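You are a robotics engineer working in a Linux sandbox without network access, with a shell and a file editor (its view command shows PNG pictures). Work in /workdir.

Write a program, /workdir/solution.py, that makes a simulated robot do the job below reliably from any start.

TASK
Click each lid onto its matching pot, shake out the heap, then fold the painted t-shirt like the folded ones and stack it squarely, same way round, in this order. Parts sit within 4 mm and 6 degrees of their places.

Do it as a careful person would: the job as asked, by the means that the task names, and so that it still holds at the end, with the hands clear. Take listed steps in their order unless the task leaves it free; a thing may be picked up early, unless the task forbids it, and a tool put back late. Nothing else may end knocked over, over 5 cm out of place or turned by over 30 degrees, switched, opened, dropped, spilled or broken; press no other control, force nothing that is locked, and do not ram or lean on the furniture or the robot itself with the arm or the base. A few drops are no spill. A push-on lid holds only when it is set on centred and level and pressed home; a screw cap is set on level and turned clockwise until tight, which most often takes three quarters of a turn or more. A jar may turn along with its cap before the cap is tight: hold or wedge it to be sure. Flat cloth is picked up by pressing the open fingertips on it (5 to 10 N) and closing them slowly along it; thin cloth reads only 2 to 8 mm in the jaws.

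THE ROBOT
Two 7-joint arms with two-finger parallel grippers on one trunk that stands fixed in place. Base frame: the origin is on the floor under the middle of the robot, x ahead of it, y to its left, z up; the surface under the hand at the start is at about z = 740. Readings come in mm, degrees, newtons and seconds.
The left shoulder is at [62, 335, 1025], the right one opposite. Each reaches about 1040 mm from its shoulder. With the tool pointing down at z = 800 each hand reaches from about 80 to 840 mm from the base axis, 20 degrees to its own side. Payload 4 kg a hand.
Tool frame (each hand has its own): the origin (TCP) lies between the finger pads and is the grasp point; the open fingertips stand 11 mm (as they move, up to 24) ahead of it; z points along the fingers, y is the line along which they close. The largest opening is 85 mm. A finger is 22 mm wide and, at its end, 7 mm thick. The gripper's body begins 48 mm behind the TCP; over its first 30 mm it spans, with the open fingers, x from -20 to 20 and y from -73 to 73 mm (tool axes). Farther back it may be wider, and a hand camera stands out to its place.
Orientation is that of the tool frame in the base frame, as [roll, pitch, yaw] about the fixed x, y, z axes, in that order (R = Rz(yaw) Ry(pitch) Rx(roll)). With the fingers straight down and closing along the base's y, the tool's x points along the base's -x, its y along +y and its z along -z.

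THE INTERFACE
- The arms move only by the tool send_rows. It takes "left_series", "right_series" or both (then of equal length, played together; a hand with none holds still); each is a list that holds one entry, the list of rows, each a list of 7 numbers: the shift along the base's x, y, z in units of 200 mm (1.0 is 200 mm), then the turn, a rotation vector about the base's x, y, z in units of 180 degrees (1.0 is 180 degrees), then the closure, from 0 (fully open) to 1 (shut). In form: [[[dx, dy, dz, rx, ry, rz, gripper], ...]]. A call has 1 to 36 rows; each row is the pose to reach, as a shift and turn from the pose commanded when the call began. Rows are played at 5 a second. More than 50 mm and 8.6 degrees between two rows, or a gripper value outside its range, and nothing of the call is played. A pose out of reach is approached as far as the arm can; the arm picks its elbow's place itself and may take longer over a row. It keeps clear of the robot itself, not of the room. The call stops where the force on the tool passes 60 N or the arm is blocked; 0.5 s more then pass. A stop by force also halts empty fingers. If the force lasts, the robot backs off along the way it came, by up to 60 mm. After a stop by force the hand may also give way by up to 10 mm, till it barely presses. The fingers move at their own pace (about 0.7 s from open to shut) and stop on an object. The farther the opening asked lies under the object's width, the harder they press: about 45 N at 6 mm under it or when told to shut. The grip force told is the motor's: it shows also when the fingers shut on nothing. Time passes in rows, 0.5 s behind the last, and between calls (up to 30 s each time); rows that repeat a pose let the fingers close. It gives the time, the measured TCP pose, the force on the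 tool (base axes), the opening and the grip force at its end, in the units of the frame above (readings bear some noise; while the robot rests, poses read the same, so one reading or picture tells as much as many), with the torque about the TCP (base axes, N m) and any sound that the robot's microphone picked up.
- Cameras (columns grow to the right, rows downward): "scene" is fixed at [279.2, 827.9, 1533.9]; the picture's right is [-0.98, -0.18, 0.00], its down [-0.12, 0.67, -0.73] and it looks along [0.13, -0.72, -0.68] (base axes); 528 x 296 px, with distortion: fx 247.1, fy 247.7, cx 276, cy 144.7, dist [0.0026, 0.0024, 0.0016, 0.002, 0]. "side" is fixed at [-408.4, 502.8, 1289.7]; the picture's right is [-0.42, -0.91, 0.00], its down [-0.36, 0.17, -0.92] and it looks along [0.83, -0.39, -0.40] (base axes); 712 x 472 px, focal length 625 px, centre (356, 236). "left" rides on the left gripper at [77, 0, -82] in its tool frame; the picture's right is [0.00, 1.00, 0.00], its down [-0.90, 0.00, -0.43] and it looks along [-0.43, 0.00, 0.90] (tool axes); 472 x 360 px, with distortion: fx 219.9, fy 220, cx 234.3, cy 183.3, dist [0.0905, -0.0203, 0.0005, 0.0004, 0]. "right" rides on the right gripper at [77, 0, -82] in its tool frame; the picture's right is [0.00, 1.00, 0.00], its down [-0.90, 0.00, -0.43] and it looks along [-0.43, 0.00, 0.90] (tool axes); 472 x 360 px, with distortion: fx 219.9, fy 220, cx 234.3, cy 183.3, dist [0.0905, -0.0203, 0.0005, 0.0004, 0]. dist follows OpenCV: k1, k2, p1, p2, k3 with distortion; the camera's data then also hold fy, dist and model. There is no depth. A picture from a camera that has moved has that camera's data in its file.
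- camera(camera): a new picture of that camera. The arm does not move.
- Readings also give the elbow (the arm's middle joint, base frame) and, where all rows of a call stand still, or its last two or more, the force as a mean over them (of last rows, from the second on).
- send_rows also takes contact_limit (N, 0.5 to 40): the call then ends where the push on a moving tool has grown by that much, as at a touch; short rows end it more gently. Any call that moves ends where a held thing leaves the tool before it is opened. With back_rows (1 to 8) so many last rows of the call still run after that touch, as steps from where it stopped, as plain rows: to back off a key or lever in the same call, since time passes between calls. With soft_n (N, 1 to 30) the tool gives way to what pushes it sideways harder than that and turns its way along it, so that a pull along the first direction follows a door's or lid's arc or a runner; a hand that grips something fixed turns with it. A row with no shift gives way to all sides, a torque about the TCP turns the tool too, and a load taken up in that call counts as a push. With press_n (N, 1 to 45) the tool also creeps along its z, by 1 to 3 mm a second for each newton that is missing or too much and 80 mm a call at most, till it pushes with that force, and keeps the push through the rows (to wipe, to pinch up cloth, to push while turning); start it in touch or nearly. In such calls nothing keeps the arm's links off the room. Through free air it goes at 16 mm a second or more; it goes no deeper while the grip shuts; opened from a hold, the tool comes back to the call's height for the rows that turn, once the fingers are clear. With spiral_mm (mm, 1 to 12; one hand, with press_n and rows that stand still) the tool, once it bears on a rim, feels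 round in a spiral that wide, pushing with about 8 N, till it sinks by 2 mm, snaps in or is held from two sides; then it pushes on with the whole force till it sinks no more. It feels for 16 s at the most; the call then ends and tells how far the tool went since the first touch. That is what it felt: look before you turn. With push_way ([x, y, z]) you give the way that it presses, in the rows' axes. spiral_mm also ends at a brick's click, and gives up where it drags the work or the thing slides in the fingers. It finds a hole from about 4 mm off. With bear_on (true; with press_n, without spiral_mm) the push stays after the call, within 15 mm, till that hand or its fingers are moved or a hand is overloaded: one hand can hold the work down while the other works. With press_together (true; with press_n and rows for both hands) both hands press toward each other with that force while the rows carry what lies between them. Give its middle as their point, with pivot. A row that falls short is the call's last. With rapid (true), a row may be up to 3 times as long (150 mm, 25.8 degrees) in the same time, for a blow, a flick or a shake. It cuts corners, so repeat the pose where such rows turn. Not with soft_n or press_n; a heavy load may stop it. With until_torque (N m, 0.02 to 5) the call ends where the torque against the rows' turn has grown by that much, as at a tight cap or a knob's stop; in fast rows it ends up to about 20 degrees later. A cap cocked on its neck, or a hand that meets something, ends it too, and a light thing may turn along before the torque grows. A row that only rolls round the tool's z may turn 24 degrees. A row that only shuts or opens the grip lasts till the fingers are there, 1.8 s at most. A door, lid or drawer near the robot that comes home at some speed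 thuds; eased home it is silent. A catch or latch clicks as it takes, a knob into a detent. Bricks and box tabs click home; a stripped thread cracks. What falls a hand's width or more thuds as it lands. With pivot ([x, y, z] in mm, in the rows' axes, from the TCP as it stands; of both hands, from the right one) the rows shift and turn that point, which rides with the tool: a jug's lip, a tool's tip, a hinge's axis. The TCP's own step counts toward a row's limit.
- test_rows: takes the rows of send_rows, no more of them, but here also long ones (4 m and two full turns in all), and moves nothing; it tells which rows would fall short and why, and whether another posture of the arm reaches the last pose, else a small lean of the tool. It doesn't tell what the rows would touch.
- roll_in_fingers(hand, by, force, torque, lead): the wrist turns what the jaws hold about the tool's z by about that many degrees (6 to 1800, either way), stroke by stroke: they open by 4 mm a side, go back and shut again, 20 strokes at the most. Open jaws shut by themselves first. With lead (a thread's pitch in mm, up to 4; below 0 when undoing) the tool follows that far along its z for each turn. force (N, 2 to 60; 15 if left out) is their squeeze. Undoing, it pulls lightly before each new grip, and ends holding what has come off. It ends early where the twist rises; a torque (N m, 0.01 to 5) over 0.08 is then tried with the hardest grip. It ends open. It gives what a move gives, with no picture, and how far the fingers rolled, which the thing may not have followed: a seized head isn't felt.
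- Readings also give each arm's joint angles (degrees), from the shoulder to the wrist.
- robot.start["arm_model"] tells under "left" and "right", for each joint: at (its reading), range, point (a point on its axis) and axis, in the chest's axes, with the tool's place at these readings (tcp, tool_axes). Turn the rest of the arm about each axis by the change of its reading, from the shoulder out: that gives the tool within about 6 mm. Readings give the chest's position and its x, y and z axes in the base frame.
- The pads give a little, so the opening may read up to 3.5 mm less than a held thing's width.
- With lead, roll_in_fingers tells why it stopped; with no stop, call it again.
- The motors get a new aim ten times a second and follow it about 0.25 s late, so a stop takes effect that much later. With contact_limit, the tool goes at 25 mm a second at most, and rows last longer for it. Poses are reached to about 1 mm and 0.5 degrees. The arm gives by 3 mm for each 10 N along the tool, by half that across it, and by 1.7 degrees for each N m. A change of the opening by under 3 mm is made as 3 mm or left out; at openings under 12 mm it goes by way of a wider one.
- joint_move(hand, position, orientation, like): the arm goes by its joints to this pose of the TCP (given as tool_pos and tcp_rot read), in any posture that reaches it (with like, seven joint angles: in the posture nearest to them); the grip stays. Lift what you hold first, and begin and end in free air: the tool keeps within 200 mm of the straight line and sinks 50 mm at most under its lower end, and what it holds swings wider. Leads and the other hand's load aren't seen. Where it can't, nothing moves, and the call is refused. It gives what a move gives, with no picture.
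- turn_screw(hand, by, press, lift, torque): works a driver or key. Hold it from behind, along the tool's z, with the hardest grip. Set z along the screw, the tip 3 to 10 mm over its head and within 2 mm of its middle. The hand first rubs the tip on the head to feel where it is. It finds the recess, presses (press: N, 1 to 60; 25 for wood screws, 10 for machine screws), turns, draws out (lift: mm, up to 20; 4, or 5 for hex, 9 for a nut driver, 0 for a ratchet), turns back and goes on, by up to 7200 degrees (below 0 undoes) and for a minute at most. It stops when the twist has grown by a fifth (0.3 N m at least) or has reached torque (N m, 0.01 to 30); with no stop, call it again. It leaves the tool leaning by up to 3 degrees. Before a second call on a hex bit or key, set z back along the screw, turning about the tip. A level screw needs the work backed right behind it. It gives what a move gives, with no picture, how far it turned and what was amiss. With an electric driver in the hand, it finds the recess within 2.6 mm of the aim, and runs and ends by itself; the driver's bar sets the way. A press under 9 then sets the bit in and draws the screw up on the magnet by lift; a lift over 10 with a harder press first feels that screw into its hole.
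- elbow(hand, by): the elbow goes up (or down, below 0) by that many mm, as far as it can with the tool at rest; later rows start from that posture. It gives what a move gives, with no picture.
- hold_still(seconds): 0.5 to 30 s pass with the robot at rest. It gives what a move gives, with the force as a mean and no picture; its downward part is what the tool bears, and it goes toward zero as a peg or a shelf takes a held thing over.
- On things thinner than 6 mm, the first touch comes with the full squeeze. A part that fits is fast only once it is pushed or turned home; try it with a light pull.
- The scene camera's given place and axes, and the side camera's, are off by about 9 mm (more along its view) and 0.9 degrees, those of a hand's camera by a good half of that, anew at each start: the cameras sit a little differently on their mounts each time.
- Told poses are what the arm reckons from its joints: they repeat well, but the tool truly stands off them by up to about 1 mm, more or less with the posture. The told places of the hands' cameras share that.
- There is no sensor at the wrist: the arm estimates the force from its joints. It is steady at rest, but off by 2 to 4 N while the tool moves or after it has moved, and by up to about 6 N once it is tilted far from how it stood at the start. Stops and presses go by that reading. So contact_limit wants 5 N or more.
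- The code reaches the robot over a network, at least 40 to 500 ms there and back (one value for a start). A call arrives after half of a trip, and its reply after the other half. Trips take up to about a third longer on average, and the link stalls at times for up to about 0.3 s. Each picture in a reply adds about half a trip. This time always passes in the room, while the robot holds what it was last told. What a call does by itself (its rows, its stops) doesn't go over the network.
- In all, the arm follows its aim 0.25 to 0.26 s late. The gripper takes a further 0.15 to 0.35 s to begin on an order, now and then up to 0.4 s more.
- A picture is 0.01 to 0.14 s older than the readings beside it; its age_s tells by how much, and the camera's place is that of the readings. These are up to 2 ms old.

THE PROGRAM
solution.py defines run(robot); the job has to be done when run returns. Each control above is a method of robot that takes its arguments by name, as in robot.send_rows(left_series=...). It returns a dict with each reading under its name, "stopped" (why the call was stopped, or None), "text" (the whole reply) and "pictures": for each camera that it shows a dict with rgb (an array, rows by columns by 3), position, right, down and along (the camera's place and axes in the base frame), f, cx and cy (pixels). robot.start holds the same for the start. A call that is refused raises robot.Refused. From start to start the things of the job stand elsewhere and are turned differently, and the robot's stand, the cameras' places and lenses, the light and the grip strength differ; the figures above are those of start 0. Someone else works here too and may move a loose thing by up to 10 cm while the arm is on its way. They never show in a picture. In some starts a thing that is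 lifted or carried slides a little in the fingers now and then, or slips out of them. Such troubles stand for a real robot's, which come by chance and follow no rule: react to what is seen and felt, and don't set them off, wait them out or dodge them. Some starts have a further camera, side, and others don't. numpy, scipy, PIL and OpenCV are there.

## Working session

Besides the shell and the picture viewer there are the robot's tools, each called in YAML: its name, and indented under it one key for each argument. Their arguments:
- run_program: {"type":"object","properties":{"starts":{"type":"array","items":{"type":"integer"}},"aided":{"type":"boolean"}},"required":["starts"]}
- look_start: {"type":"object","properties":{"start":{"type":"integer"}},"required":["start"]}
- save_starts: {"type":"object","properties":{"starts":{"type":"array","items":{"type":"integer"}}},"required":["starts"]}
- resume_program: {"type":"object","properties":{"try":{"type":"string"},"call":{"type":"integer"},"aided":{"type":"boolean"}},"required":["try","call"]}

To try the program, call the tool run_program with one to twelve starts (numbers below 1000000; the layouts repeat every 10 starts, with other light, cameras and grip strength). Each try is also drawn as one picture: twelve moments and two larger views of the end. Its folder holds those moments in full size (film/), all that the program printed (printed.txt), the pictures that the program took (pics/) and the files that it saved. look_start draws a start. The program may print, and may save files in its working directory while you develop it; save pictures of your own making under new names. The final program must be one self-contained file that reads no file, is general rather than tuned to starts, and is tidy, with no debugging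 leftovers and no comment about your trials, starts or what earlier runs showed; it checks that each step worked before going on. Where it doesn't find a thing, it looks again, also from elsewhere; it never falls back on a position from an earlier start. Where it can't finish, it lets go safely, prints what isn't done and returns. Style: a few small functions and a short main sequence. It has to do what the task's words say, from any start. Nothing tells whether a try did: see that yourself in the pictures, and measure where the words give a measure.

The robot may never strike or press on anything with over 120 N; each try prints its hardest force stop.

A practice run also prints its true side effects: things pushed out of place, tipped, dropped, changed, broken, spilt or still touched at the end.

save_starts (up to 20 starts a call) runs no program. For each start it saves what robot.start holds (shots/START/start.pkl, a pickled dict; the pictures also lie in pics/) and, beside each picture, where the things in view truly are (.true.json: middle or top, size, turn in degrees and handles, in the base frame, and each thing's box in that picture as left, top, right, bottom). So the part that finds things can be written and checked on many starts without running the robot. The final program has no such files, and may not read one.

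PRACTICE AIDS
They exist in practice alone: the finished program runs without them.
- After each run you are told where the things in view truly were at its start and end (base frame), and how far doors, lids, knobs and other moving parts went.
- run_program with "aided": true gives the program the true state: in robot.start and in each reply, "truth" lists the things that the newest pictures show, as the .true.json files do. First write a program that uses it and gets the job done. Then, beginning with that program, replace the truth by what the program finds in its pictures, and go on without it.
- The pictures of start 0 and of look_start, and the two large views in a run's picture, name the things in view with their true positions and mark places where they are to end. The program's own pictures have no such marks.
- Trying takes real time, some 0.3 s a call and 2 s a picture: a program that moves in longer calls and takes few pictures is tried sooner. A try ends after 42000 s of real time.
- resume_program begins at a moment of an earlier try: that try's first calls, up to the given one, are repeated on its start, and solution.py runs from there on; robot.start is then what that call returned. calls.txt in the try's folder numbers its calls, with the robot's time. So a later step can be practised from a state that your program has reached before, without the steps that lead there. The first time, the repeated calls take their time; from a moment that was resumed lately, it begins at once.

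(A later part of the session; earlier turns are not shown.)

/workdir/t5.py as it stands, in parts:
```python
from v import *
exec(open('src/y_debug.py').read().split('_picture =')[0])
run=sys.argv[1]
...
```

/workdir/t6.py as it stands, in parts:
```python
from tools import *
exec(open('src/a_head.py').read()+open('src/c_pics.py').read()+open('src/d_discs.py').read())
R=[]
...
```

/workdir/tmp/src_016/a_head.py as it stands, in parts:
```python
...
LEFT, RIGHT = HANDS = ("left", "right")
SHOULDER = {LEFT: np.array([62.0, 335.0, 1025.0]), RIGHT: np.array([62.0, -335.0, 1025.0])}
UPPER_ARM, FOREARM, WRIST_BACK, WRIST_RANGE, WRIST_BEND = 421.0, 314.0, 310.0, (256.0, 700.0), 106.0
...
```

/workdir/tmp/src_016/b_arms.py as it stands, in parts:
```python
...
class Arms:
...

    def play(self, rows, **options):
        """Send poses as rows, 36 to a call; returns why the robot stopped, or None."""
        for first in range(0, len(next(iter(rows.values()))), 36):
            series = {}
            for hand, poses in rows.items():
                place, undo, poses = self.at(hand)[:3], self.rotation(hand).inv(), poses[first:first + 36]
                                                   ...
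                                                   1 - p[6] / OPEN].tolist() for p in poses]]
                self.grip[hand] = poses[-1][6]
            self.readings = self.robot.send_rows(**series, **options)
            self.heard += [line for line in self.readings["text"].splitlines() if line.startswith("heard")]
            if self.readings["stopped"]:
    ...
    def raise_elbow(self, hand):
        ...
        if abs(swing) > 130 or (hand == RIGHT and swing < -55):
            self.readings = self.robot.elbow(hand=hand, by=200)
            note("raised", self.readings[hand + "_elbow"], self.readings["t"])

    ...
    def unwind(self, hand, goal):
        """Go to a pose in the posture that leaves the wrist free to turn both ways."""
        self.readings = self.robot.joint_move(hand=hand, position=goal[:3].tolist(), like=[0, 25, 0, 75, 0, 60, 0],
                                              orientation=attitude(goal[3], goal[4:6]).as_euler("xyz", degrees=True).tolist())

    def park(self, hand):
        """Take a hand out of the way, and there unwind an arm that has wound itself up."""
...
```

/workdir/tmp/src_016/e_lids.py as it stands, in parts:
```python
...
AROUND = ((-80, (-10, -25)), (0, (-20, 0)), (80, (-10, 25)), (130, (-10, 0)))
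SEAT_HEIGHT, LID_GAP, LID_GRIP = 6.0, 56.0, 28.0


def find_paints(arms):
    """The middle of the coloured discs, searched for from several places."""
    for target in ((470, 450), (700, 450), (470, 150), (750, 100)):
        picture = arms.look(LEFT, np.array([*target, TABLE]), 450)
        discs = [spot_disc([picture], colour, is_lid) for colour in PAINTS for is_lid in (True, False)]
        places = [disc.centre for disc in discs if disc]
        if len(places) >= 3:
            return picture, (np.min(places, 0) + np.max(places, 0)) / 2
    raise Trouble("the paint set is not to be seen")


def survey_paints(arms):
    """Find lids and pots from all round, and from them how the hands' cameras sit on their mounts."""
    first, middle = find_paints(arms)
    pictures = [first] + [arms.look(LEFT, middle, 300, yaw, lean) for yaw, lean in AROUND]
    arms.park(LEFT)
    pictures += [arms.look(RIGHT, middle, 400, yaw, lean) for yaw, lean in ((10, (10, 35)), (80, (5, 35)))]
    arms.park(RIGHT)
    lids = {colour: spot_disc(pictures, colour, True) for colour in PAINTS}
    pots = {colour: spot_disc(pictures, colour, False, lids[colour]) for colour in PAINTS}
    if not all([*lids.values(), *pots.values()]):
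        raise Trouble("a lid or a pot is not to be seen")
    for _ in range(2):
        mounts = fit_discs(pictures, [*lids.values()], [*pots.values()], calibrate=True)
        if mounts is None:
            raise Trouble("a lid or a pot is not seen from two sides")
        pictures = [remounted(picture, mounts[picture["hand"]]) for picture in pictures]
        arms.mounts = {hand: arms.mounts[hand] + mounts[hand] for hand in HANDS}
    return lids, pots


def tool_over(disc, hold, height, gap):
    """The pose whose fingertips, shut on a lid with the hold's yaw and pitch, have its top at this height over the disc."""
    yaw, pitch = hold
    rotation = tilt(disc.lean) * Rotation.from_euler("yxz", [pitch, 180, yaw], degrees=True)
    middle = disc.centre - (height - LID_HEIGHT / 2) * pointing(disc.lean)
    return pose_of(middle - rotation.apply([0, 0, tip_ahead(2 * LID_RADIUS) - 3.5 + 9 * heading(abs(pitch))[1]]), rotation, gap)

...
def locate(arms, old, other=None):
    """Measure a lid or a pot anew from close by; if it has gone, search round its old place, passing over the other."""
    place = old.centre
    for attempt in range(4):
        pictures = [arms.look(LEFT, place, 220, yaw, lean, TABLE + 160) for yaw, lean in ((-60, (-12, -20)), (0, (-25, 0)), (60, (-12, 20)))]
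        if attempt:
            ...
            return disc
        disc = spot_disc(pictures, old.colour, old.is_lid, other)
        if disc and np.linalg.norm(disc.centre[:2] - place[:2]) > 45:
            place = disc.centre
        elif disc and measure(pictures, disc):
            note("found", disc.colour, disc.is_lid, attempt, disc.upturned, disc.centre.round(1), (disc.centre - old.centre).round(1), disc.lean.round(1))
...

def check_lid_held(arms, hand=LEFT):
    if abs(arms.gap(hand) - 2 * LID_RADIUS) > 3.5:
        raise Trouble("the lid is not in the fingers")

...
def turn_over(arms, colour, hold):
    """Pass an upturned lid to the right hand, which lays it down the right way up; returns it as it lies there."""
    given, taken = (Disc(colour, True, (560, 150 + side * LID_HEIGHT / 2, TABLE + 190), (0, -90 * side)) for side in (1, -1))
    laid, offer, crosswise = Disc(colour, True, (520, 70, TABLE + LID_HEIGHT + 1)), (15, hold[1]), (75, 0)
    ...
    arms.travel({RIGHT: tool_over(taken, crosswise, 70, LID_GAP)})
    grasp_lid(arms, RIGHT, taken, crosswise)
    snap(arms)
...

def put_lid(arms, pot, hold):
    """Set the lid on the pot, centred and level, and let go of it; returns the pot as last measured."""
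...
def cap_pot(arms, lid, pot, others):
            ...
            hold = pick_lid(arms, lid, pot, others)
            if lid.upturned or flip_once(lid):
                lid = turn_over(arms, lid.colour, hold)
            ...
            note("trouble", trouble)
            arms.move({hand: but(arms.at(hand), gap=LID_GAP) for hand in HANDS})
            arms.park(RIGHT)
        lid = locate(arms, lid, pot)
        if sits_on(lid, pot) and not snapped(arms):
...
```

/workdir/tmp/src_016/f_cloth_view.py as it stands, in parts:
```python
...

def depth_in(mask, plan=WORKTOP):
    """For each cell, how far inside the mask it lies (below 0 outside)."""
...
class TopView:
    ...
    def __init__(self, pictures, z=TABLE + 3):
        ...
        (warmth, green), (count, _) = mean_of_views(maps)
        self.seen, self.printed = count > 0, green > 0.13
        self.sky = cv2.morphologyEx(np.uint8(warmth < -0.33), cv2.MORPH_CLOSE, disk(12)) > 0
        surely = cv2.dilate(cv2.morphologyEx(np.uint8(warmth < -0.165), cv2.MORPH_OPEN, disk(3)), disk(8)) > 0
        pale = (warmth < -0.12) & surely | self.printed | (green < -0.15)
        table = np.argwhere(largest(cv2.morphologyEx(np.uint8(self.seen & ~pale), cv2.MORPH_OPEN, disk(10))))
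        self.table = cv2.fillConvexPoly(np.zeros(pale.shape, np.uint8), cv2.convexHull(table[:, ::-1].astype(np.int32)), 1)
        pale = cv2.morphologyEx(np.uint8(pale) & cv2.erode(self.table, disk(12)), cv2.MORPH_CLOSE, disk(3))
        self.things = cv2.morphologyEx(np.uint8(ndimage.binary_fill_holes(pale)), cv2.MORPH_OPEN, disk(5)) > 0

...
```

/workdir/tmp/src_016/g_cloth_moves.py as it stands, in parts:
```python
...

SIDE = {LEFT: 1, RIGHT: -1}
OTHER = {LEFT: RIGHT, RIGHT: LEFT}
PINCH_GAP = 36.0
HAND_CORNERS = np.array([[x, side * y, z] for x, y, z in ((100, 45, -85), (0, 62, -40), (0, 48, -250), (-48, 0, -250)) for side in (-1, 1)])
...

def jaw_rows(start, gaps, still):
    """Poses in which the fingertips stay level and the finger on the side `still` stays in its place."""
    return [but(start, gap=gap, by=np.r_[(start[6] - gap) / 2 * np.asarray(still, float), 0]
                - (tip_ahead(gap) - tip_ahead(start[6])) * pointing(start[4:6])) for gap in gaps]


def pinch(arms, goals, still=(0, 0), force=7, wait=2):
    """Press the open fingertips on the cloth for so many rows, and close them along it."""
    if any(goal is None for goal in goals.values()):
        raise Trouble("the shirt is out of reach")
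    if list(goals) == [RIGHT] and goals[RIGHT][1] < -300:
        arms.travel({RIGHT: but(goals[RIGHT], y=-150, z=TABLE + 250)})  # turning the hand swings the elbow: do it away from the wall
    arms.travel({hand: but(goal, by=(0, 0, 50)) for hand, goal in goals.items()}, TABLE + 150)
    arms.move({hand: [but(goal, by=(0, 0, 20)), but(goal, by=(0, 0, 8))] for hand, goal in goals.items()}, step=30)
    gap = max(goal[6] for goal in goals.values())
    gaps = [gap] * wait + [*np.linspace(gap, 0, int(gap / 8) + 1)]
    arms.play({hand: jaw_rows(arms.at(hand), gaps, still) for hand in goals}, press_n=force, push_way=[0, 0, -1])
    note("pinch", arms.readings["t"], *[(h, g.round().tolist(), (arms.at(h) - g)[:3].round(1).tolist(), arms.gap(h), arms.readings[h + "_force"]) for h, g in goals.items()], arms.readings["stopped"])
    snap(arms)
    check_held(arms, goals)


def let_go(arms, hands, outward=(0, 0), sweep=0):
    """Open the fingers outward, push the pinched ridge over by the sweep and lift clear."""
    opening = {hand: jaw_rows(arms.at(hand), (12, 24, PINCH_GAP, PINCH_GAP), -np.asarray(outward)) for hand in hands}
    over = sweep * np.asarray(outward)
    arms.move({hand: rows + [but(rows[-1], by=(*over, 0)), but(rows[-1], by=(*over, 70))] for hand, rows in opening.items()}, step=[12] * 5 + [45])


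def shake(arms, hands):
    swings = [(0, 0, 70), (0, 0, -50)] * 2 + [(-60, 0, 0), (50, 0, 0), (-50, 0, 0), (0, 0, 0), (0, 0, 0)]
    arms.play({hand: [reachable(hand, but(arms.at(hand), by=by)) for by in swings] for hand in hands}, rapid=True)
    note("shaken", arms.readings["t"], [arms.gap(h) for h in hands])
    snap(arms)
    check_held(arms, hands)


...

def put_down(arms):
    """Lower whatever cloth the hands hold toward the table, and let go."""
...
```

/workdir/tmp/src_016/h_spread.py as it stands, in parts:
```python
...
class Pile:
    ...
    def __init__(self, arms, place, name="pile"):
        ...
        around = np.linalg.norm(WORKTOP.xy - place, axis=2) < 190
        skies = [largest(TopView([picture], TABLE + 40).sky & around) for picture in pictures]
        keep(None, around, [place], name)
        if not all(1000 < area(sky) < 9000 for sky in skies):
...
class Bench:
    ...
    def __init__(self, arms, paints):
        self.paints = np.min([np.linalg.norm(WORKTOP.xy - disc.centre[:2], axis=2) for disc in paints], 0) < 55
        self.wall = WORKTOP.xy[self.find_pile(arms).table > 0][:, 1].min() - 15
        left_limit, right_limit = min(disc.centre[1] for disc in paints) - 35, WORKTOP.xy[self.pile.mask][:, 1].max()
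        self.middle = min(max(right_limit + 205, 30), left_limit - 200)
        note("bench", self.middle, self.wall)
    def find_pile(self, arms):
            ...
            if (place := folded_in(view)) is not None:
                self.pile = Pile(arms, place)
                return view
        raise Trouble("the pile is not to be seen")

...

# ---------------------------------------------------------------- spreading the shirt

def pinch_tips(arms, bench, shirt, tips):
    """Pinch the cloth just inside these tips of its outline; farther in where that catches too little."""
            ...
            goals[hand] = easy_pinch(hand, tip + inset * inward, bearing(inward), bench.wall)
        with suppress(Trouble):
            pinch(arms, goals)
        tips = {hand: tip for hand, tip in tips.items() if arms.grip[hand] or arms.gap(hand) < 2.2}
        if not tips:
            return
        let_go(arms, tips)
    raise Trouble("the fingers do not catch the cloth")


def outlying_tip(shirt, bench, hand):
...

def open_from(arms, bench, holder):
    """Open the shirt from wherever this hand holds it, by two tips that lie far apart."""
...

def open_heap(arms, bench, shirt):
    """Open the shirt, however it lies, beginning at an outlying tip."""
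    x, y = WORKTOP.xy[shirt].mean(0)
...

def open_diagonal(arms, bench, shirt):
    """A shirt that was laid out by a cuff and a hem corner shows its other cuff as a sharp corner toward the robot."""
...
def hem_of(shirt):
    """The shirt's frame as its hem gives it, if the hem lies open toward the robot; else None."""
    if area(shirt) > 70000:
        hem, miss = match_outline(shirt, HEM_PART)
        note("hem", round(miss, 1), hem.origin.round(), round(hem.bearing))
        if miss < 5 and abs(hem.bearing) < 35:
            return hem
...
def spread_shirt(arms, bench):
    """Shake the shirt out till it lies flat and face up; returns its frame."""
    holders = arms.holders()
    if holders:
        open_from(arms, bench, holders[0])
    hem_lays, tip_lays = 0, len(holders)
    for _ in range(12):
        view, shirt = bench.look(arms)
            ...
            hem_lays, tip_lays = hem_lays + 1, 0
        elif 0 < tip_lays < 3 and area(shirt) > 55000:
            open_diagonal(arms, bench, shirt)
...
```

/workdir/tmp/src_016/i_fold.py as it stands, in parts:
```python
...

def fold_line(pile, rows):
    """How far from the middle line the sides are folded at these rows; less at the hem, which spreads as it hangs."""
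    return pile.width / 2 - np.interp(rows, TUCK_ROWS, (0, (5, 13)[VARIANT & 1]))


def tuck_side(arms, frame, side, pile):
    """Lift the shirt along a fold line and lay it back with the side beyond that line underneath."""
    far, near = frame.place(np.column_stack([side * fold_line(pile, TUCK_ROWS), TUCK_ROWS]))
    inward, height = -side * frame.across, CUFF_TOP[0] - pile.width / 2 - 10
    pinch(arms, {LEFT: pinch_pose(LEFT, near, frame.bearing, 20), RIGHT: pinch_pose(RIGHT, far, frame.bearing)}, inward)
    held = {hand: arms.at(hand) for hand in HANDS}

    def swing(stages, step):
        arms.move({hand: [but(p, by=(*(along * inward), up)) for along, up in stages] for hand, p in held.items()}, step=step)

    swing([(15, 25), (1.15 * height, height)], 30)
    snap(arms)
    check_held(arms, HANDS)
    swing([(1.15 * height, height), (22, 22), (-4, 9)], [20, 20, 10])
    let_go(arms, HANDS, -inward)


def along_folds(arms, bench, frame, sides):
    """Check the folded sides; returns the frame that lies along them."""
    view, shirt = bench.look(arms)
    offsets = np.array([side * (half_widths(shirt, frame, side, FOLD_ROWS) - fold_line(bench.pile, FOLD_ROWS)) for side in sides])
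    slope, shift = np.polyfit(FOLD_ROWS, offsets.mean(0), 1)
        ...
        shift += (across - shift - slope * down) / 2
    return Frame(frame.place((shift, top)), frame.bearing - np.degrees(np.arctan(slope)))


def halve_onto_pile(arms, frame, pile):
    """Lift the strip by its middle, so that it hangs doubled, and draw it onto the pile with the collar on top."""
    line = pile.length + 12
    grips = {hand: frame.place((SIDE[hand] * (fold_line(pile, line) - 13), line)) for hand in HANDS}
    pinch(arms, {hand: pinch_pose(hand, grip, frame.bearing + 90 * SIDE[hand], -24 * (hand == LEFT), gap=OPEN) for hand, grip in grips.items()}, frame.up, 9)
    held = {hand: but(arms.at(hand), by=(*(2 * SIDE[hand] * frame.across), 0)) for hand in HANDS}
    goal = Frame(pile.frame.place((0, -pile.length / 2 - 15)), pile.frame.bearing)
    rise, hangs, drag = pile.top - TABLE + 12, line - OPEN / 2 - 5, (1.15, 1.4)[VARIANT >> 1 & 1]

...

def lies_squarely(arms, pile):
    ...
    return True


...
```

View /workdir/tmp/a.png

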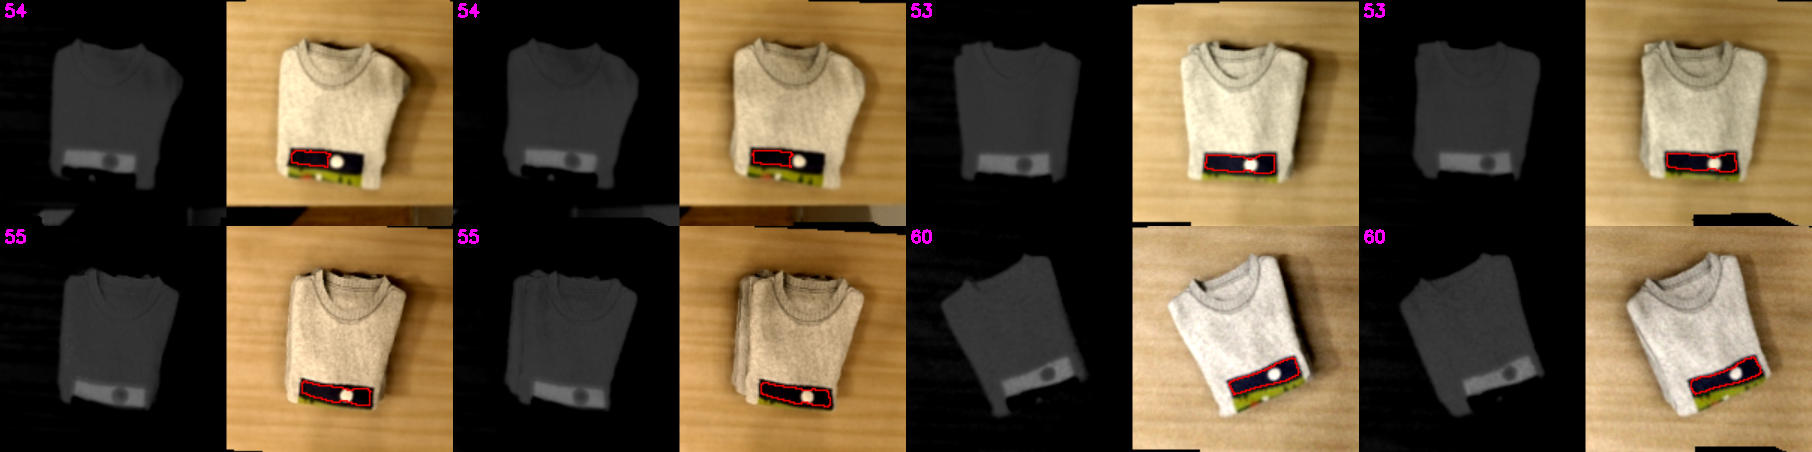

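```bash
cd /workdir; python - <<'EOF'
import re
def sub(f,a,b,n=1):
    s=open('src/'+f).read(); assert s.count(a)>=1,(f,a); open('src/'+f,'w').write(s.replace(a,b) if n==0 else s.replace(a,b,n))

# ---- seeing
sub('f_cloth_view.py','''def depth_in(''','''def hull_of(mask):
    corners = cv2.convexHull(np.argwhere(mask)[:, ::-1].astype(np.int32)) if mask.any() else np.zeros((1, 2), np.int32)
    return cv2.fillConvexPoly(np.zeros(mask.shape, np.uint8), corners, 1) > 0


def depth_in(''')
sub('f_cloth_view.py','''        self.seen, self.printed = count > 0, green > 0.13
        self.sky = cv2.morphologyEx(np.uint8(warmth < -0.33), cv2.MORPH_CLOSE, disk(12)) > 0
''','''        self.printed, self.sky = green > 0.13, cv2.morphologyEx(np.uint8(warmth < -0.33), cv2.MORPH_OPEN, disk(3)) > 0
''')
sub('f_cloth_view.py','''        table = np.argwhere(largest(cv2.morphologyEx(np.uint8(self.seen & ~pale), cv2.MORPH_OPEN, disk(10))))
        self.table = cv2.fillConvexPoly(np.zeros(pale.shape, np.uint8), cv2.convexHull(table[:, ::-1].astype(np.int32)), 1)
        pale = cv2.morphologyEx(np.uint8(pale) & cv2.erode(self.table, disk(12)), cv2.MORPH_CLOSE, disk(3))
''','''        self.table = hull_of(largest(cv2.morphologyEx(np.uint8((count > 0) & ~pale), cv2.MORPH_OPEN, disk(10))))
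        pale = cv2.morphologyEx(np.uint8(pale) & cv2.erode(np.uint8(self.table), disk(12)), cv2.MORPH_CLOSE, disk(3))
''')
sub('h_spread.py','''        skies = [largest(TopView([picture], TABLE + 40).sky & around) for picture in pictures]
''','''        views = [TopView([picture], TABLE + 40) for picture in pictures]
        skies = [view.sky & view.things & around for view in views]
        skies = [hull_of(sky & largest(cv2.dilate(np.uint8(sky), disk(20)))) for sky in skies]
''')
sub('h_spread.py','self.find_pile(arms).table > 0]','self.find_pile(arms).table]')
sub('h_spread.py','self.middle = min(max(right_limit + 205, 30), left_limit - 200)','self.middle = min(np.clip(right_limit + 205, 30, 140), left_limit - 200)')

# ---- cloth moves
s=open('src/g_cloth_moves.py').read()
a=s.index('def jaw_rows'); b=s.index('def shake(')
s=s[:a]+'''def jaw_rows(start, gaps, still):
    """Poses in which the fingertips stay level and the finger on the side `still` stays in its place."""
    closing = heading(start[3] + 90)
    aside = np.r_[closing * np.sign(closing @ still), 0]
    return [but(start, gap=gap, by=(start[6] - gap) / 2 * aside - (tip_ahead(gap) - tip_ahead(start[6])) * pointing(start[4:6])) for gap in gaps]


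def pinch(arms, goals, still=(0, 0), forces=(7, 9, 10), wait=4):
    """Press the open fingertips on the cloth for so many rows and close them along it; harder where they catch none."""
    if any(goal is None for goal in goals.values()):
        raise Trouble("the shirt is out of reach")
    if list(goals) == [RIGHT] and goals[RIGHT][1] < -300:
        arms.travel({RIGHT: but(goals[RIGHT], y=-150, z=TABLE + 250)})  # turning the hand swings the elbow: do it away from the wall
    arms.travel({hand: but(goal, by=(0, 0, 50)) for hand, goal in goals.items()}, TABLE + 150)
    empty, gap = list(goals), max(goal[6] for goal in goals.values())
    for force in forces:
        arms.move({hand: [but(goals[hand], by=(0, 0, 20)), but(goals[hand], by=(0, 0, 8))] for hand in empty}, step=30)
        gaps = [gap] * wait + [*np.linspace(gap, 0, int(gap / 8) + 1)]
        arms.play({hand: jaw_rows(arms.at(hand), gaps, still) for hand in empty}, press_n=force, push_way=[0, 0, -1])
        note("pinch", arms.readings["t"], *[(h, g.round().tolist(), (arms.at(h) - g)[:3].round(1).tolist(), arms.gap(h), arms.readings[h + "_force"]) for h, g in goals.items() if h in empty], arms.readings["stopped"])
        snap(arms)
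        empty = [hand for hand in empty if hand not in arms.holders()]
        if not empty:
            return
        let_go(arms, empty)
    raise Trouble("the fingers do not catch the cloth")


def let_go(arms, hands, outward=(0, 0), sweep=0):
    """Open the fingers outward, push the pinched ridge over by the sweep and lift clear."""
    opening = {hand: jaw_rows(arms.at(hand), (12, 24, PINCH_GAP, PINCH_GAP), -np.asarray(outward)) for hand in hands}
    over = sweep * np.asarray(outward)
    arms.move({hand: rows + [but(rows[-1], by=(*over, 0)), but(rows[-1], by=(*over, 70))] for hand, rows in opening.items()}, step=[12] * 5 + [45])


'''+s[b:]
s=s[:s.index('def put_down')]+'''def clear_hands(arms, place):
    """Take the hands away from each other, and leave at this place whatever cloth they hold."""
    holder = arms.holders()[-1:]
    for hand in (hand for hand in HANDS if hand not in holder):
        if arms.grip[hand] == 0:
            let_go(arms, [hand])
        now = arms.at(hand)
        aside = but(now, y=SIDE[hand] * max(SIDE[hand] * now[1], 250), z=max(now[2], TABLE + 220))
        arms.move({hand: [but(now, by=(0, 0, 30)), aside]})
        arms.park(hand)
    for hand in holder:
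        hang(arms, {hand: place}, TABLE + 450)
        arms.move({hand: but(arms.at(hand), by=(80, 0, -370))})
        let_go(arms, [hand])
        arms.park(hand)


'''
open('src/g_cloth_moves.py','w').write(s)

# ---- spreading
sub('h_spread.py','''        with suppress(Trouble):
            pinch(arms, goals)
        tips = {hand: tip for hand, tip in tips.items() if arms.grip[hand] or arms.gap(hand) < 2.2}
        if not tips:
            return
        let_go(arms, tips)
    raise''','''        with suppress(Trouble):
            pinch(arms, goals, forces=[7])
        thin = [hand for hand in tips if hand in arms.holders() and arms.gap(hand) < 2.2 and inset < 40]
        if thin:
            let_go(arms, thin)
        tips = {hand: tip for hand, tip in tips.items() if hand not in arms.holders()}
        if not tips:
            return
    raise''')
s=open('src/h_spread.py').read()
a=s.index('def open_from'); b=s.index('def open_diagonal')
s=s[:a]+'''def open_heap(arms, bench, shirt, least_span):
    """Open the shirt, however it lies, by two tips; the first gives way to a third where they span too little."""
    x, y = WORKTOP.xy[shirt].mean(0)
    hand = LEFT if y > 0 else RIGHT
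    arms.park(OTHER[hand])
    view, shirt = bench.look_for_shirt(arms, {hand: (np.clip(x - 150, 480, 600), np.clip(y, -330, 330))})
    tip = outlying_tip(shirt, bench, hand)
    keep(view, shirt, [tip])
    pinch_tips(arms, bench, shirt, {hand: tip})
    take_far_tip(arms, bench, hand)
    note("span", np.linalg.norm((arms.at(LEFT) - arms.at(RIGHT))[:2]))
    if np.linalg.norm((arms.at(LEFT) - arms.at(RIGHT))[:2]) < least_span:
        let_go(arms, [hand])
        take_far_tip(arms, bench, OTHER[hand])
    lay_by_tips(arms, bench)


'''+s[b:]
s=s.replace('abs(hem.bearing) < 35','abs(hem.bearing) < 66')
s=s.replace('''    holders = arms.holders()
    if holders:
        open_from(arms, bench, holders[0])
    hem_lays, tip_lays = 0, len(holders)
    for _ in range(12):''','''    hem_lays = tip_lays = 0
    for step in range(12):''')
s=s.replace('area(shirt) > 55000','area(shirt) > 70000').replace('open_heap(arms, bench, shirt)\n','open_heap(arms, bench, shirt, np.inf if step else 345)\n')
open('src/h_spread.py','w').write(s)

# ---- folding
s=open('src/i_fold.py').read()
a=s.index('def fold_line'); b=s.index('def along_folds')
s=s[:a]+'''def fold_line(pile, rows):
    """How far from the middle line the sides are folded at these rows; the strip's ends spread again as they hang."""
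    return pile.width / 2 - np.interp(rows, TUCK_ROWS, ((7, 9), (4, 7))[VARIANT & 1])


def tuck_side(arms, frame, side, pile):
    """Lift the shirt along a fold line and lay it back with the side beyond that line underneath."""
    far, near = frame.place(np.column_stack([side * fold_line(pile, TUCK_ROWS), TUCK_ROWS]))
    inward, height = -side * frame.across, CUFF_TOP[0] - pile.width / 2 - 10
    skew = np.clip((far[1] - 40) / 4, 0, 25)  # keeps the right elbow away from the left wrist
    pinch(arms, {LEFT: pinch_pose(LEFT, near, frame.bearing, 20), RIGHT: pinch_pose(RIGHT, far, frame.bearing + skew)}, inward)
    held = {hand: arms.at(hand) for hand in HANDS}

    def swing(stages, step):
        arms.move({hand: [but(p, by=(*(along * inward), up), lean=p[4:6] - [0, up / 10 * (hand == LEFT)]) for along, up in stages]
                   for hand, p in held.items()}, step=step)

    reach = height - (5, 20)[VARIANT >> 1 & 1] * (side > 0)
    swing([(15, 25), (reach, height)], 30)
    snap(arms)
    check_held(arms, HANDS)
    swing([(reach, height), (16, 22), (-4, 9)], [20, 20, 10])
    let_go(arms, HANDS, -inward)


'''+s[b:]
s=s.replace('''"""Check the folded sides; returns the frame that lies along them."""''','''"""Check the folded sides; returns the frame that lies along them, and the cloth's mask."""''')
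s=s.replace("frame.bearing - np.degrees(np.arctan(slope)))\n","frame.bearing - np.degrees(np.arctan(slope))), shirt\n")
s=s.replace('def halve_onto_pile(arms, frame, pile):','def halve_onto_pile(arms, frame, strip, pile):')
s=s.replace('''(SIDE[hand] * (fold_line(pile, line) - 13), line)) for hand in HANDS}''','''(SIDE[hand] * (half_widths(strip, frame, SIDE[hand], [line])[0] - 14), line)) for hand in HANDS}''')
s=s.replace("grips.items()}, frame.up, 9)","grips.items()}, frame.up, (9, 10, 10))")
s=s.replace("(1.15, 1.4)[VARIANT >> 1 & 1]","1.3")
a=s.index('def lies_squarely')
s=s[:a]+'''def lies_squarely(arms, pile):
    """Whether the pile has grown by a shirt that keeps to its edges and shows the print in the same place."""
    arms.park(LEFT)
    stack = Pile(arms, pile.frame.origin, "final")
    beyond = np.abs(pile.frame.local(outline_of(stack.mask))).max(0) - [pile.width / 2, pile.length / 2]
    off = pile.frame.local(stack.sky) - pile.frame.local(pile.sky)
    note("square?", beyond.round(), off.round(), round(stack.top - pile.top), pile.frame.local(outline_of(stack.mask)).min(0).round(), pile.frame.local(outline_of(stack.mask)).max(0).round())
    inspect(arms, pile)
    return beyond.max() < 19 and np.abs(off).max() < 20 and 8 < stack.top - pile.top < 45 and not redo_once()


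def take_off_pile(arms, bench):
    """Pinch the shirt where it lies on the pile, and leave it in the middle of the table."""
    arms.park(LEFT)
    pinch(arms, {RIGHT: pinch_pose(RIGHT, bench.pile.frame.place((0, -40)), 0, z=bench.pile.top + 35, gap=60)}, wait=14)
    clear_hands(arms, (600, bench.middle))
    bench.find_pile(arms)


def fold_sides(arms, bench, frame):
    """Fold the flat shirt into a strip as wide as the pile; returns the strip's frame and mask."""
    arms.park(LEFT)
    for sides in ([-1], [-1, 1]):
        tuck_side(arms, frame, sides[-1], bench.pile)
        frame, strip = along_folds(arms, bench, frame, sides)
    return frame, strip


def put_shirt_away(arms, bench):
    """Spread, fold and stack the shirt; after a mishap, begin again."""
    on_pile = False
    for _ in range(6):
        try:
            if on_pile:
                take_off_pile(arms, bench)
                on_pile = False
            frame, strip = fold_sides(arms, bench, spread_shirt(arms, bench))
            bench.find_pile(arms)
            halve_onto_pile(arms, frame, strip, bench.pile)
            on_pile = True
            if lies_squarely(arms, bench.pile):
                return
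        except Trouble:
            clear_hands(arms, (600, bench.middle))
    raise Trouble("the shirt does not come to lie squarely on the pile")

'''
open('src/i_fold.py','w').write(s)
EOF
cat dry_cloth.py | head -70; cat src/d_discs.py | sed -n 1,75p
```

```text
import sys, importlib.util, pickle, numpy as np, cv2, os, time
from fake import Fake
from scipy.spatial.transform import Rotation as Rot
sp=importlib.util.spec_from_file_location('s','solution.py'); m=importlib.util.module_from_spec(sp); sp.loader.exec_module(m)
half=np.array([m.NECK,m.COLLAR,m.COLLAR_BASE,m.SHOULDER_POINT,m.CUFF_TOP,m.CUFF_BOTTOM,m.UNDERARM,m.HEM_CORNER],float); FULL=np.vstack([half,half[::-1]*[-1,1]])
fh=np.array([m.NECK,m.COLLAR,m.COLLAR_BASE,(90,31),(84,435)],float)
PRINT=np.array([[-61,215],[61,215],[61,260],[-61,260]])
class F(Fake):
    def setup(s):
        T=s.start['truth']; s.pile=[t for t in T if t['name']=='folded t-shirt']; TR={0:(467,-260,21),1:(449,-346,18),2:(418,-217,-9),3:(464,-335,-6),4:(421,-374,-10),5:(470,-356,-5),6:(468,-313,-5),7:(382,-369,28),8:(495,-204,6),9:(390,-312,-7)}[s.layout]; s.pile=dict(centre=[*TR[:2],771],yaw=TR[2]-90)
        t=[t for t in T if t['name']=='painted t-shirt'][0]; c=np.array(t['centre'][:2]); s.state=[(np.array([t['own_corners'][2][:2],c+[-70,90],c+[0,150],c+[120,90],c+[60,-30]]),None)]*2
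    def camera(s,camera):
        if camera in('side','scene'): return {}
        p=dict(s.start['pictures'][camera]); R=Rot.from_euler('xyz',s.r[camera+'_tcp_rot'],degrees=True)
        p.update(position=np.array(s.r[camera+'_tool_pos'])+R.apply([77,0,-82]),right=R.apply([0,1,0]),down=R.apply([-.902,0,-.431]),along=R.apply([-.431,0,.902]))
        rays=m.rays_of(p,np.dstack(np.meshgrid(np.arange(472),np.arange(360)))).reshape(360,472,3); e=p['position']
        def hit(z): return np.where(rays[...,2:]<-0.02,e[:2]+rays[...,:2]*(z-e[2])/rays[...,2:],1e5)
        wall=[-582,-630,-585,-630,-630,-630,-632,-680,-520,-682][s.layout]; h=hit(740)
        im=np.zeros((360,472,3),np.uint8)+np.uint8([150,150,145]); im[(h[...,0]>min(305,s.pile['centre'][0]-180))&(h[...,0]<1020)&(h[...,1]>wall)&(h[...,1]<800)]=[190,160,125]
        def poly(P,z,col):
            M=np.zeros((2000,1200),np.uint8); cv2.fillPoly(M,[(P+[0,1000]).astype(np.int32)],1); h=np.float32(hit(z)+[0,1000])
            im[cv2.remap(M,h[...,0],h[...,1],cv2.INTER_NEAREST)>0]=col
        P,Q=s.state[0]; poly(P,743,(190,185,175))
        if Q is not None: poly(Q,743,(40,120,40))
        Fr=m.Frame(s.pile['centre'][:2],s.pile['yaw']+90)
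        for z in (742,755,770,782): poly(Fr.place([[-94,-114],[94,-114],[94,114],[-94,114]]),z,(190,185,175))
        poly(Fr.place(PRINT*[1,.7]+[0,-88]),782,(72,70,80))
        p['rgb']=im; return {'pictures':{camera:p}}
def script(f,mid,kind):
    fl=m.Frame((920,mid),3); N=m.Frame((785,mid),2)
    trail=(np.array([[730,-250],[650,0],[690,150],[800,100],[800,0]]),None); cuffs=fl.place(FULL[[4,5,6,7,8,9,10,11]])
    diag=(np.array([[780,240],[780,-200],[590,-60],[500,120],[600,200]])+[0,mid-20],None)
    one=np.vstack([half,fh[::-1]*[-1,1]]); two=np.vstack([fh,fh[::-1]*[-1,1]])
    pre={0:[trail],1:[trail,diag],2:[trail,(cuffs,None),(trail[0]*[1,-1],None)]}[kind]
    return pre+[(cuffs,fl.place(PRINT)),(N.place(FULL),N.place(PRINT)),(N.place(one),N.place(PRINT)),(N.place(two),N.place(PRINT))]
if __name__=='__main__':
  for n in sys.argv[1:]:
    f=F(int(n)); f.layout=int(n)%10; f.setup(); T={t['name']:t for t in f.start['truth']}
    m.survey_paints=lambda a:({c:m.Disc(c,1,T.get('fabric paint set',dict(centre=[400,340,766]))['centre']) for c in m.PAINTS},{}); m.cap_pots=lambda *a:None
    def note(*a):
        if a[0]=='bench': f.state=f.state[:1]+script(f,a[1],int(os.environ.get('K',0)))
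        if a[0] in('TROUBLE','square?') or a[0] in('bench','view','pinch','packet','fold','flat?','span','unwound') and os.environ.get('V'): print('  ',f.n,str(a).replace('np.float64','')[:200])
    m.note=note; m.LIMIT=1e9
    m.keep=lambda *a: (len(a)<4 or a[3]!='pile') and len(f.state)>1 and f.state.pop(0)
    m.Arms.gap=lambda s,h:max(3,s.grip[h]) if hasattr(s,'mounts') else 85
    t0=time.time(); print('== start',n); m.run(f); print('t',f.r['t'],'cpu',time.time()-t0)
# ---------------------------------------------------------------- finding lids and pots

PAINTS = {"red": (1.0, -1.0, 0.0, -0.09), "yellow": (0.0, 1.0, -1.0, -0.10), "blue": (-1.0, 0.0, 1.0, 0.08)}
LID_RADIUS, LID_HEIGHT, PAINT_RADIUS = 19.2, 12.0, 14.0
CIRCLE = heading(np.arange(0, 360, 10.0)).T


class Disc:
    """The top of a lid or the paint in a pot's mouth; a tool along its axis has its lean."""

    def __init__(self, colour, is_lid, centre, lean=(0, 0)):
        self.colour, self.is_lid, self.centre, self.lean = colour, is_lid, np.array(centre, float), np.array(lean, float)
        self.upturned = False

    def rim(self, centre, lean, swell=0.0):
        radius = (LID_RADIUS if self.is_lid else PAINT_RADIUS) + swell
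        return centre + radius * CIRCLE @ (tilt(lean).as_matrix().T)[:2]


def paint_mask(picture, colour):
    rgb = cv2.GaussianBlur(picture["rgb"].astype(np.float32), (0, 0), 0.6)
    share = rgb / (rgb.sum(2, keepdims=True) + 25)
    strength = {name: share @ np.float32(w[:3]) + w[3] for name, w in PAINTS.items()}
    strength["red"] -= np.maximum(strength["yellow"], 0)
    return cv2.morphologyEx(np.uint8(strength[colour] > 0.12), cv2.MORPH_OPEN, np.ones((3, 3)))


def round_patches(picture, colour):
    """For each round patch of this colour: the camera's place, the ray to it and the angle it spans."""
    for contour in cv2.findContours(paint_mask(picture, colour), cv2.RETR_EXTERNAL, cv2.CHAIN_APPROX_NONE)[0]:
        sides = cv2.minAreaRect(contour)[1]
        if min(sides) > max(6, 0.45 * max(sides)) and cv2.contourArea(contour) > 0.7 * np.prod(sides):
            rays = rays_of(picture, contour)
            middle = unit(rays.mean(0))
            yield picture["position"], middle, 2 * np.arccos((rays @ middle).min())


def meeting_point(patches, guess):
    """The point nearest to the rays that pass the guess closely."""
    rays = [(eye, np.eye(3) - np.outer(ray, ray)) for eye, ray, _ in patches if np.linalg.norm(np.cross(guess - eye, ray)) < 10]
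    rays.append((guess, 0.02 * np.eye(3)))
    return np.linalg.solve(sum(across for _, across in rays), sum(across @ eye for eye, across in rays))


def spot_disc(pictures, colour, is_lid, other=None):
    """Where the views agree on a round patch of this colour, size and height, or None."""
    radius, heights = (LID_RADIUS, np.arange(6, 16, 3)) if is_lid else (PAINT_RADIUS, np.arange(38, 62, 3))
    patches = [patch for picture in pictures for patch in round_patches(picture, colour) if patch[1][2] < -0.3]
    if other:
        patches = [patch for patch in patches if np.linalg.norm(np.cross(other.centre - patch[0], patch[1])) > 20]
    if not patches:
        return None
    places = np.array([eye + ray * (TABLE + h - eye[2]) / ray[2] for eye, ray, _ in patches for h in heights])
    score = 0
    for eye, ray, span in patches:
        miss = np.linalg.norm(np.cross(places - eye, ray), axis=1)
        size = span * np.linalg.norm(places - eye, axis=1) / (2 * radius)
        score += np.exp(-(miss / 14) ** 2 - ((size - 1) / 0.18) ** 2)
    if score.max() > 0.5 * min(2, len(pictures)):
        return Disc(colour, is_lid, meeting_point(patches, places[np.argmax(score)]) + [0, 0, is_lid * LID_HEIGHT / 2])


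def looks_hollow(pictures, lid):
    """Whether the lid shows the shaded wall of its inside."""
    rings = np.array([lid.rim(lid.centre, lid.lean, -inset) for inset in (4, 6, 8, 11, 14)])
    faces = [sample(np.float32(picture["rgb"]), project(picture, rings)).sum(2) for picture in pictures]
    note("hollow?", lid.colour, np.round([np.percentile(face, 5) / np.percentile(face, 60) for face in faces], 2))
    return np.median([np.percentile(face, 5) / np.percentile(face, 60) for face in faces]) < 0.68


def disc_outline(picture, disc):
    """Pixels on the first sharp edge round the disc's middle, or None where this view shows no such face."""
    rgb, expected = without_fingers(picture, picture["rgb"]), project(picture, disc.rim(disc.centre, disc.lean))
    middle, size = expected.mean(0), np.ptp(expected, axis=0).max() / 2
    if expected.min() < -50:
```

```bash
cd /workdir; python - <<'EOF'
def sub(f,a,b):
    s=open('src/'+f).read(); assert s.count(a)==1,(f,a,s.count(a)); open('src/'+f,'w').write(s.replace(a,b))
def between(f,a,b,new):
    s=open('src/'+f).read(); i=s.index(a); j=s.index(b,i) if b else len(s); open('src/'+f,'w').write(s[:i]+new+s[j:])

# ---- arms
sub('b_arms.py','''                self.grip[hand] = poses[-1][6]
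            self.readings = self.robot.send_rows(**series, **options)
''','''                grips[hand] = poses[-1][6]
            self.order("send_rows", **series, **options)
            self.grip.update(grips)
''')
sub('b_arms.py','            series = {}\n','            series, grips = {}, {}\n')
sub('b_arms.py','''    def play(self''','''    def order(self, control, **arguments):
        try:
            self.readings = getattr(self.robot, control)(**arguments)
        except self.robot.Refused as refusal:
            raise Trouble(f"the robot refused a move: {refusal}")

    def play(self''')
sub('b_arms.py','''            self.readings = self.robot.elbow(hand=hand, by=200)
''','''            with suppress(Trouble):
                self.order("elbow", hand=hand, by=200)
''')
between('b_arms.py','        self.readings = self.robot.joint_move','    def park','''        with suppress(Trouble):
            self.order("joint_move", hand=hand, position=goal[:3].tolist(), like=[0, 25, 0, 75, 0, 60, 0],
                       orientation=attitude(goal[3], goal[4:6]).as_euler("xyz", degrees=True).tolist())

''')

# ---- lids
between('e_lids.py','SEAT_HEIGHT, LID_GAP','def tool_over','''SEAT_HEIGHT, LID_GAP, LID_GRIP = 6.0, 56.0, 28.0
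FREE_PLACE = (520, 70)


def wide_views(arms):
    for target in ((470, 450), (700, 450), (470, 150), (750, 100)):
        yield arms.look(LEFT, np.array([*target, TABLE]), 450)


def find_paints(arms):
    """A picture that shows the coloured discs, and their middle."""
    for picture in wide_views(arms):
        discs = [spot_disc([picture], colour, is_lid) for colour in PAINTS for is_lid in (True, False)]
        places = [disc.centre for disc in discs if disc]
        if len(places) >= 3:
            return picture, (np.min(places, 0) + np.max(places, 0)) / 2
    raise Trouble("the paint set is not to be seen")


def calibrate(arms, pictures, lids, pots):
    """Make the discs' places exact, and with them how the hands' cameras sit on their mounts; returns whether that worked."""
    for _ in range(2):
        mounts = fit_discs(pictures, lids, pots, calibrate=True)
        if mounts is None:
            return False
        pictures = [remounted(picture, mounts[picture["hand"]]) for picture in pictures]
        arms.mounts = {hand: arms.mounts[hand] + mounts[hand] for hand in HANDS}
    return True


def survey_paints(arms):
    """Find the lids and the pots from all round; returns both by colour."""
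    for distance in (300, 370, 260):
        first, middle = find_paints(arms)
        pictures = [first] + [arms.look(LEFT, middle, distance, yaw, lean) for yaw, lean in AROUND]
        arms.park(LEFT)
        pictures += [arms.look(RIGHT, middle, distance + 100, yaw, lean) for yaw, lean in ((10, (10, 35)), (80, (5, 35)))]
        arms.park(RIGHT)
        lids = {colour: spot_disc(pictures, colour, True) for colour in PAINTS}
        pots = {colour: spot_disc(pictures, colour, False, lids[colour]) for colour in PAINTS}
        if all([*lids.values(), *pots.values()]) and calibrate(arms, pictures, [*lids.values()], [*pots.values()]):
            return lids, pots
    raise Trouble("a lid or a pot is not to be seen")


''')
sub('e_lids.py','''    for attempt in range(4):
        pictures = [arms.look(LEFT, place, 220''','''    for attempt in range(5):
        pictures = [arms.look(LEFT, place, 220''')
sub('e_lids.py','''        disc = spot_disc(pictures, old.colour, old.is_lid, other)
''','''        disc = spot_disc(pictures, old.colour, old.is_lid, other)
        if attempt and not disc:
            disc = next(filter(None, (spot_disc([picture], old.colour, old.is_lid, other) for picture in wide_views(arms))), None)
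''')
sub('e_lids.py','if it has gone, search round its old place, passing over the other','if it has gone, search ever wider for it, passing over the other')
sub('e_lids.py','''def check_lid_held(arms, hand=LEFT):
    if abs(arms.gap(hand) - 2 * LID_RADIUS) > 3.5:
''','''def holds_lid(arms, hand):
    return arms.grip[hand] == LID_GRIP and abs(arms.gap(hand) - 2 * LID_RADIUS) < 3.5


def check_lid_held(arms, hand=LEFT):
    if not holds_lid(arms, hand):
''')
between('e_lids.py','    given, taken = ','    grasp_lid(arms, RIGHT','''    given, taken = (Disc(colour, True, (560, 230 + side * LID_HEIGHT / 2, TABLE + 190), (0, -90 * side)) for side in (1, -1))
    laid, offer, crosswise = Disc(colour, True, (*FREE_PLACE, TABLE + LID_HEIGHT + 1)), (15, hold[1]), (75, 0)
    arms.travel({LEFT: tool_over(given, offer, 0, LID_GRIP), RIGHT: pose([520, -40, TABLE + 240], 45, (0, 45), LID_GAP)})
    for distance in (130, 60):
        arms.travel({RIGHT: tool_over(taken, crosswise, distance, LID_GAP)})
''')
sub('e_lids.py','''def put_lid(''','''def free_hands(arms):
    """Open and withdraw both hands; a lid that they hold is first lowered onto the free middle of the table."""
    for hand in (RIGHT, LEFT):
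        if holds_lid(arms, hand) and not holds_lid(arms, OTHER[hand]):
            arms.travel({hand: pose([*FREE_PLACE, TABLE + 55], arms.at(hand)[3], gap=LID_GRIP)})
            arms.move({hand: but(arms.at(hand), z=TABLE + 15)}, step=10, contact_limit=6)
        opened = but(arms.at(hand), gap=max(LID_GAP, arms.grip[hand]))
        arms.move({hand: [opened, opened, but(opened, by=-50 * pointing(opened[4:6]))]}, step=25)
        arms.park(hand)


def put_lid(''')
sub('e_lids.py','''            arms.move({hand: but(arms.at(hand), gap=LID_GAP) for hand in HANDS})
            arms.park(RIGHT)
''','''            free_hands(arms)
''')
sub('e_lids.py','''            if lid.upturned or flip_once(lid):''','''            fail_once(lid)
            if lid.upturned or flip_once(lid):''')
sub('g_cloth_moves.py','''SIDE = {LEFT: 1, RIGHT: -1}
OTHER = {LEFT: RIGHT, RIGHT: LEFT}
''','')
sub('a_head.py','SHOULDER = {','SIDE, OTHER = {LEFT: 1, RIGHT: -1}, {LEFT: RIGHT, RIGHT: LEFT}\nSHOULDER = {')

# ---- bench
sub('h_spread.py','''                self.pile = Pile(arms, place)
                return view
''','''                with suppress(Trouble):
                    self.pile = Pile(arms, place)
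                    return view
''')
sub('h_spread.py','''

# ---------------------------------------------------------------- spreading the shirt''','''
    def shows_shirt(self, arms):
        """Whether the shirt lies on the table rather than on the pile."""
        with suppress(Trouble):
            return bool(self.look(arms))


# ---------------------------------------------------------------- spreading the shirt''')
sub('i_fold.py','gap=60)}, wait=14)','gap=60)}, wait=24)')
between('i_fold.py','    on_pile = False\n    for','        except Trouble','''    for attempt in range(6):
        try:
            if attempt and not bench.shows_shirt(arms):
                take_off_pile(arms, bench)
            frame, strip = fold_sides(arms, bench, spread_shirt(arms, bench))
            bench.find_pile(arms)
            halve_onto_pile(arms, frame, strip, bench.pile)
            if lies_squarely(arms, bench.pile):
                return
''')
sub('y_debug.py','''class Overtime''','''def fail_once(lid):
    if "fail " + lid.colour in FLIP:
        FLIP.remove("fail " + lid.colour)
        raise Trouble("made to fail")


def redo_once():
    if "redo" in FLIP:
        FLIP.remove("redo")
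        T0[0] += 330
        return True


class Overtime''')
sub('y_debug.py','LIMIT = _timed, 380','LIMIT = _timed, 420')
EOF
cat > m_x.py <<'EOF'
# ---------------------------------------------------------------- the job

def run(robot):
    global VARIANT
    VARIANT, tests = CHOICE.get(round(robot.start["left_tool_pos"][0] + robot.start["pictures"]["scene"]["position"][0], 1), (0, []))
    note("variant", VARIANT, tests)
    FLIP.extend(tests)
    arms, undone = Arms(robot), ["capping the pots", "folding and stacking the shirt"]
    try:
        arms.unwind(LEFT, view_of(LEFT, np.array([470, 450, TABLE]), 450))
        arms.unwind(RIGHT, PARKED[RIGHT])
        lids, pots = survey_paints(arms)
        cap_pots(arms, lids, pots)
        undone.pop(0)
        T0[0] = arms.readings["t"]
        put_shirt_away(arms, Bench(arms, [*lids.values(), *pots.values()]))
    except (Trouble, Overtime) as trouble:
        T0[0] = 0
        print(f"Not done: {' and '.join(undone)}, as {trouble}.")
        with suppress(Trouble):
            clear_hands(arms, FREE_PLACE) if arms.holders() else free_hands(arms)
EOF
cat src/y_choice.py | cut -c1-300; ./mk.sh m_x.py; cat dry_lids.py | head -50
```

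```text
CHOICE = {1299.0: 4, 1414.2: 1, 1140.8: 10, 257.0: 3, 743.2: 13, 1123.8: 0, 915.9: 7, 1087.7: 2, 1356.0: 11, 1318.6: 2, 797.7: 13, 627.8: 0}


1401 solution.py
import sys, importlib.util, pickle, numpy as np, itertools
from fake import Fake
sp=importlib.util.spec_from_file_location('s','solution.py'); m=importlib.util.module_from_spec(sp); sp.loader.exec_module(m)
spot,fit=m.spot_disc,m.fit_discs
for n in sys.argv[1:]:
    D=pickle.load(open(f'runs/007_start{n}/survey.pkl','rb')); pics=[dict(d[1],hand=d[0],gap=85) for d in D]
    lids={c:spot(pics,c,True) for c in m.PAINTS}; pots={c:spot(pics,c,False,lids[c]) for c in m.PAINTS}; fit(pics,[*lids.values()],[*pots.values()],True)
    print('== start',n,[d.centre.round().tolist() for d in (*lids.values(),*pots.values())])
    m.spot_disc=lambda p,c,l,o=None:(lids if l else pots)[c]
    m.fit_discs=lambda *a,**k:{h:np.zeros(6) for h in m.HANDS}; m.looks_hollow=lambda *a:False
    m.still_there=lambda *a:True; m.sits_on=lambda l,p:l.centre[2]>770; cyc=itertools.cycle([0,0,0,0,1,1,1,1]); m.snapped=lambda a:next(cyc)
    m.note=lambda *a: print(f.n,*a) if a[0] in ('TROUBLE',) or a[:2]==('grasp','right') else None; m.snap=lambda a:None
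    m.FLIP[:]=[list(m.PAINTS)[int(n)%3]]
    f=Fake(int(n)); m.Arms.gap=lambda s,h:37.5 if hasattr(s,'mounts') else 85
    arms=m.Arms(f); arms.unwind(m.LEFT,m.PARKED[m.LEFT]); arms.unwind(m.RIGHT,m.PARKED[m.RIGHT]); m.cap_pots(arms,dict(lids),pots); print('t',f.r['t'])
```

save_starts:
  starts: [64,65,66,67,68,69,70,71,72,73,78,82]

```text
shots/64: start.pkl, pics/000_scene.true.json, pics/000_right.true.json, pics/000_left.true.json, pics/000_side.true.json
shots/65: start.pkl, pics/000_scene.true.json, pics/000_right.true.json, pics/000_left.true.json, pics/000_side.true.json
shots/66: start.pkl, pics/000_scene.true.json, pics/000_right.true.json, pics/000_left.true.json, pics/000_side.true.json
shots/67: start.pkl, pics/000_scene.true.json, pics/000_right.true.json, pics/000_left.true.json, pics/000_side.true.json
shots/68: start.pkl, pics/000_scene.true.json, pics/000_right.true.json, pics/000_left.true.json, pics/000_side.true.json
shots/69: start.pkl, pics/000_scene.true.json, pics/000_right.true.json, pics/000_left.true.json, pics/000_side.true.json
shots/70: start.pkl, pics/000_scene.true.json, pics/000_right.true.json, pics/000_left.true.json, pics/000_side.true.json
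shots/71: start.pkl, pics/000_scene.true.json, pics/000_right.true.json, pics/000_left.true.json, pics/000_side.true.json
shots/72: start.pkl, pics/000_scene.true.json, pics/000_right.true.json, pics/000_left.true.json, pics/000_side.true.json
shots/73: start.pkl, pics/000_scene.true.json, pics/000_right.true.json, pics/000_left.true.json, pics/000_side.true.json
shots/78: start.pkl, pics/000_scene.true.json, pics/000_right.true.json, pics/000_left.true.json, pics/000_side.true.json
shots/82: start.pkl, pics/000_scene.true.json, pics/000_right.true.json, pics/000_left.true.json, pics/000_side.true.json
```

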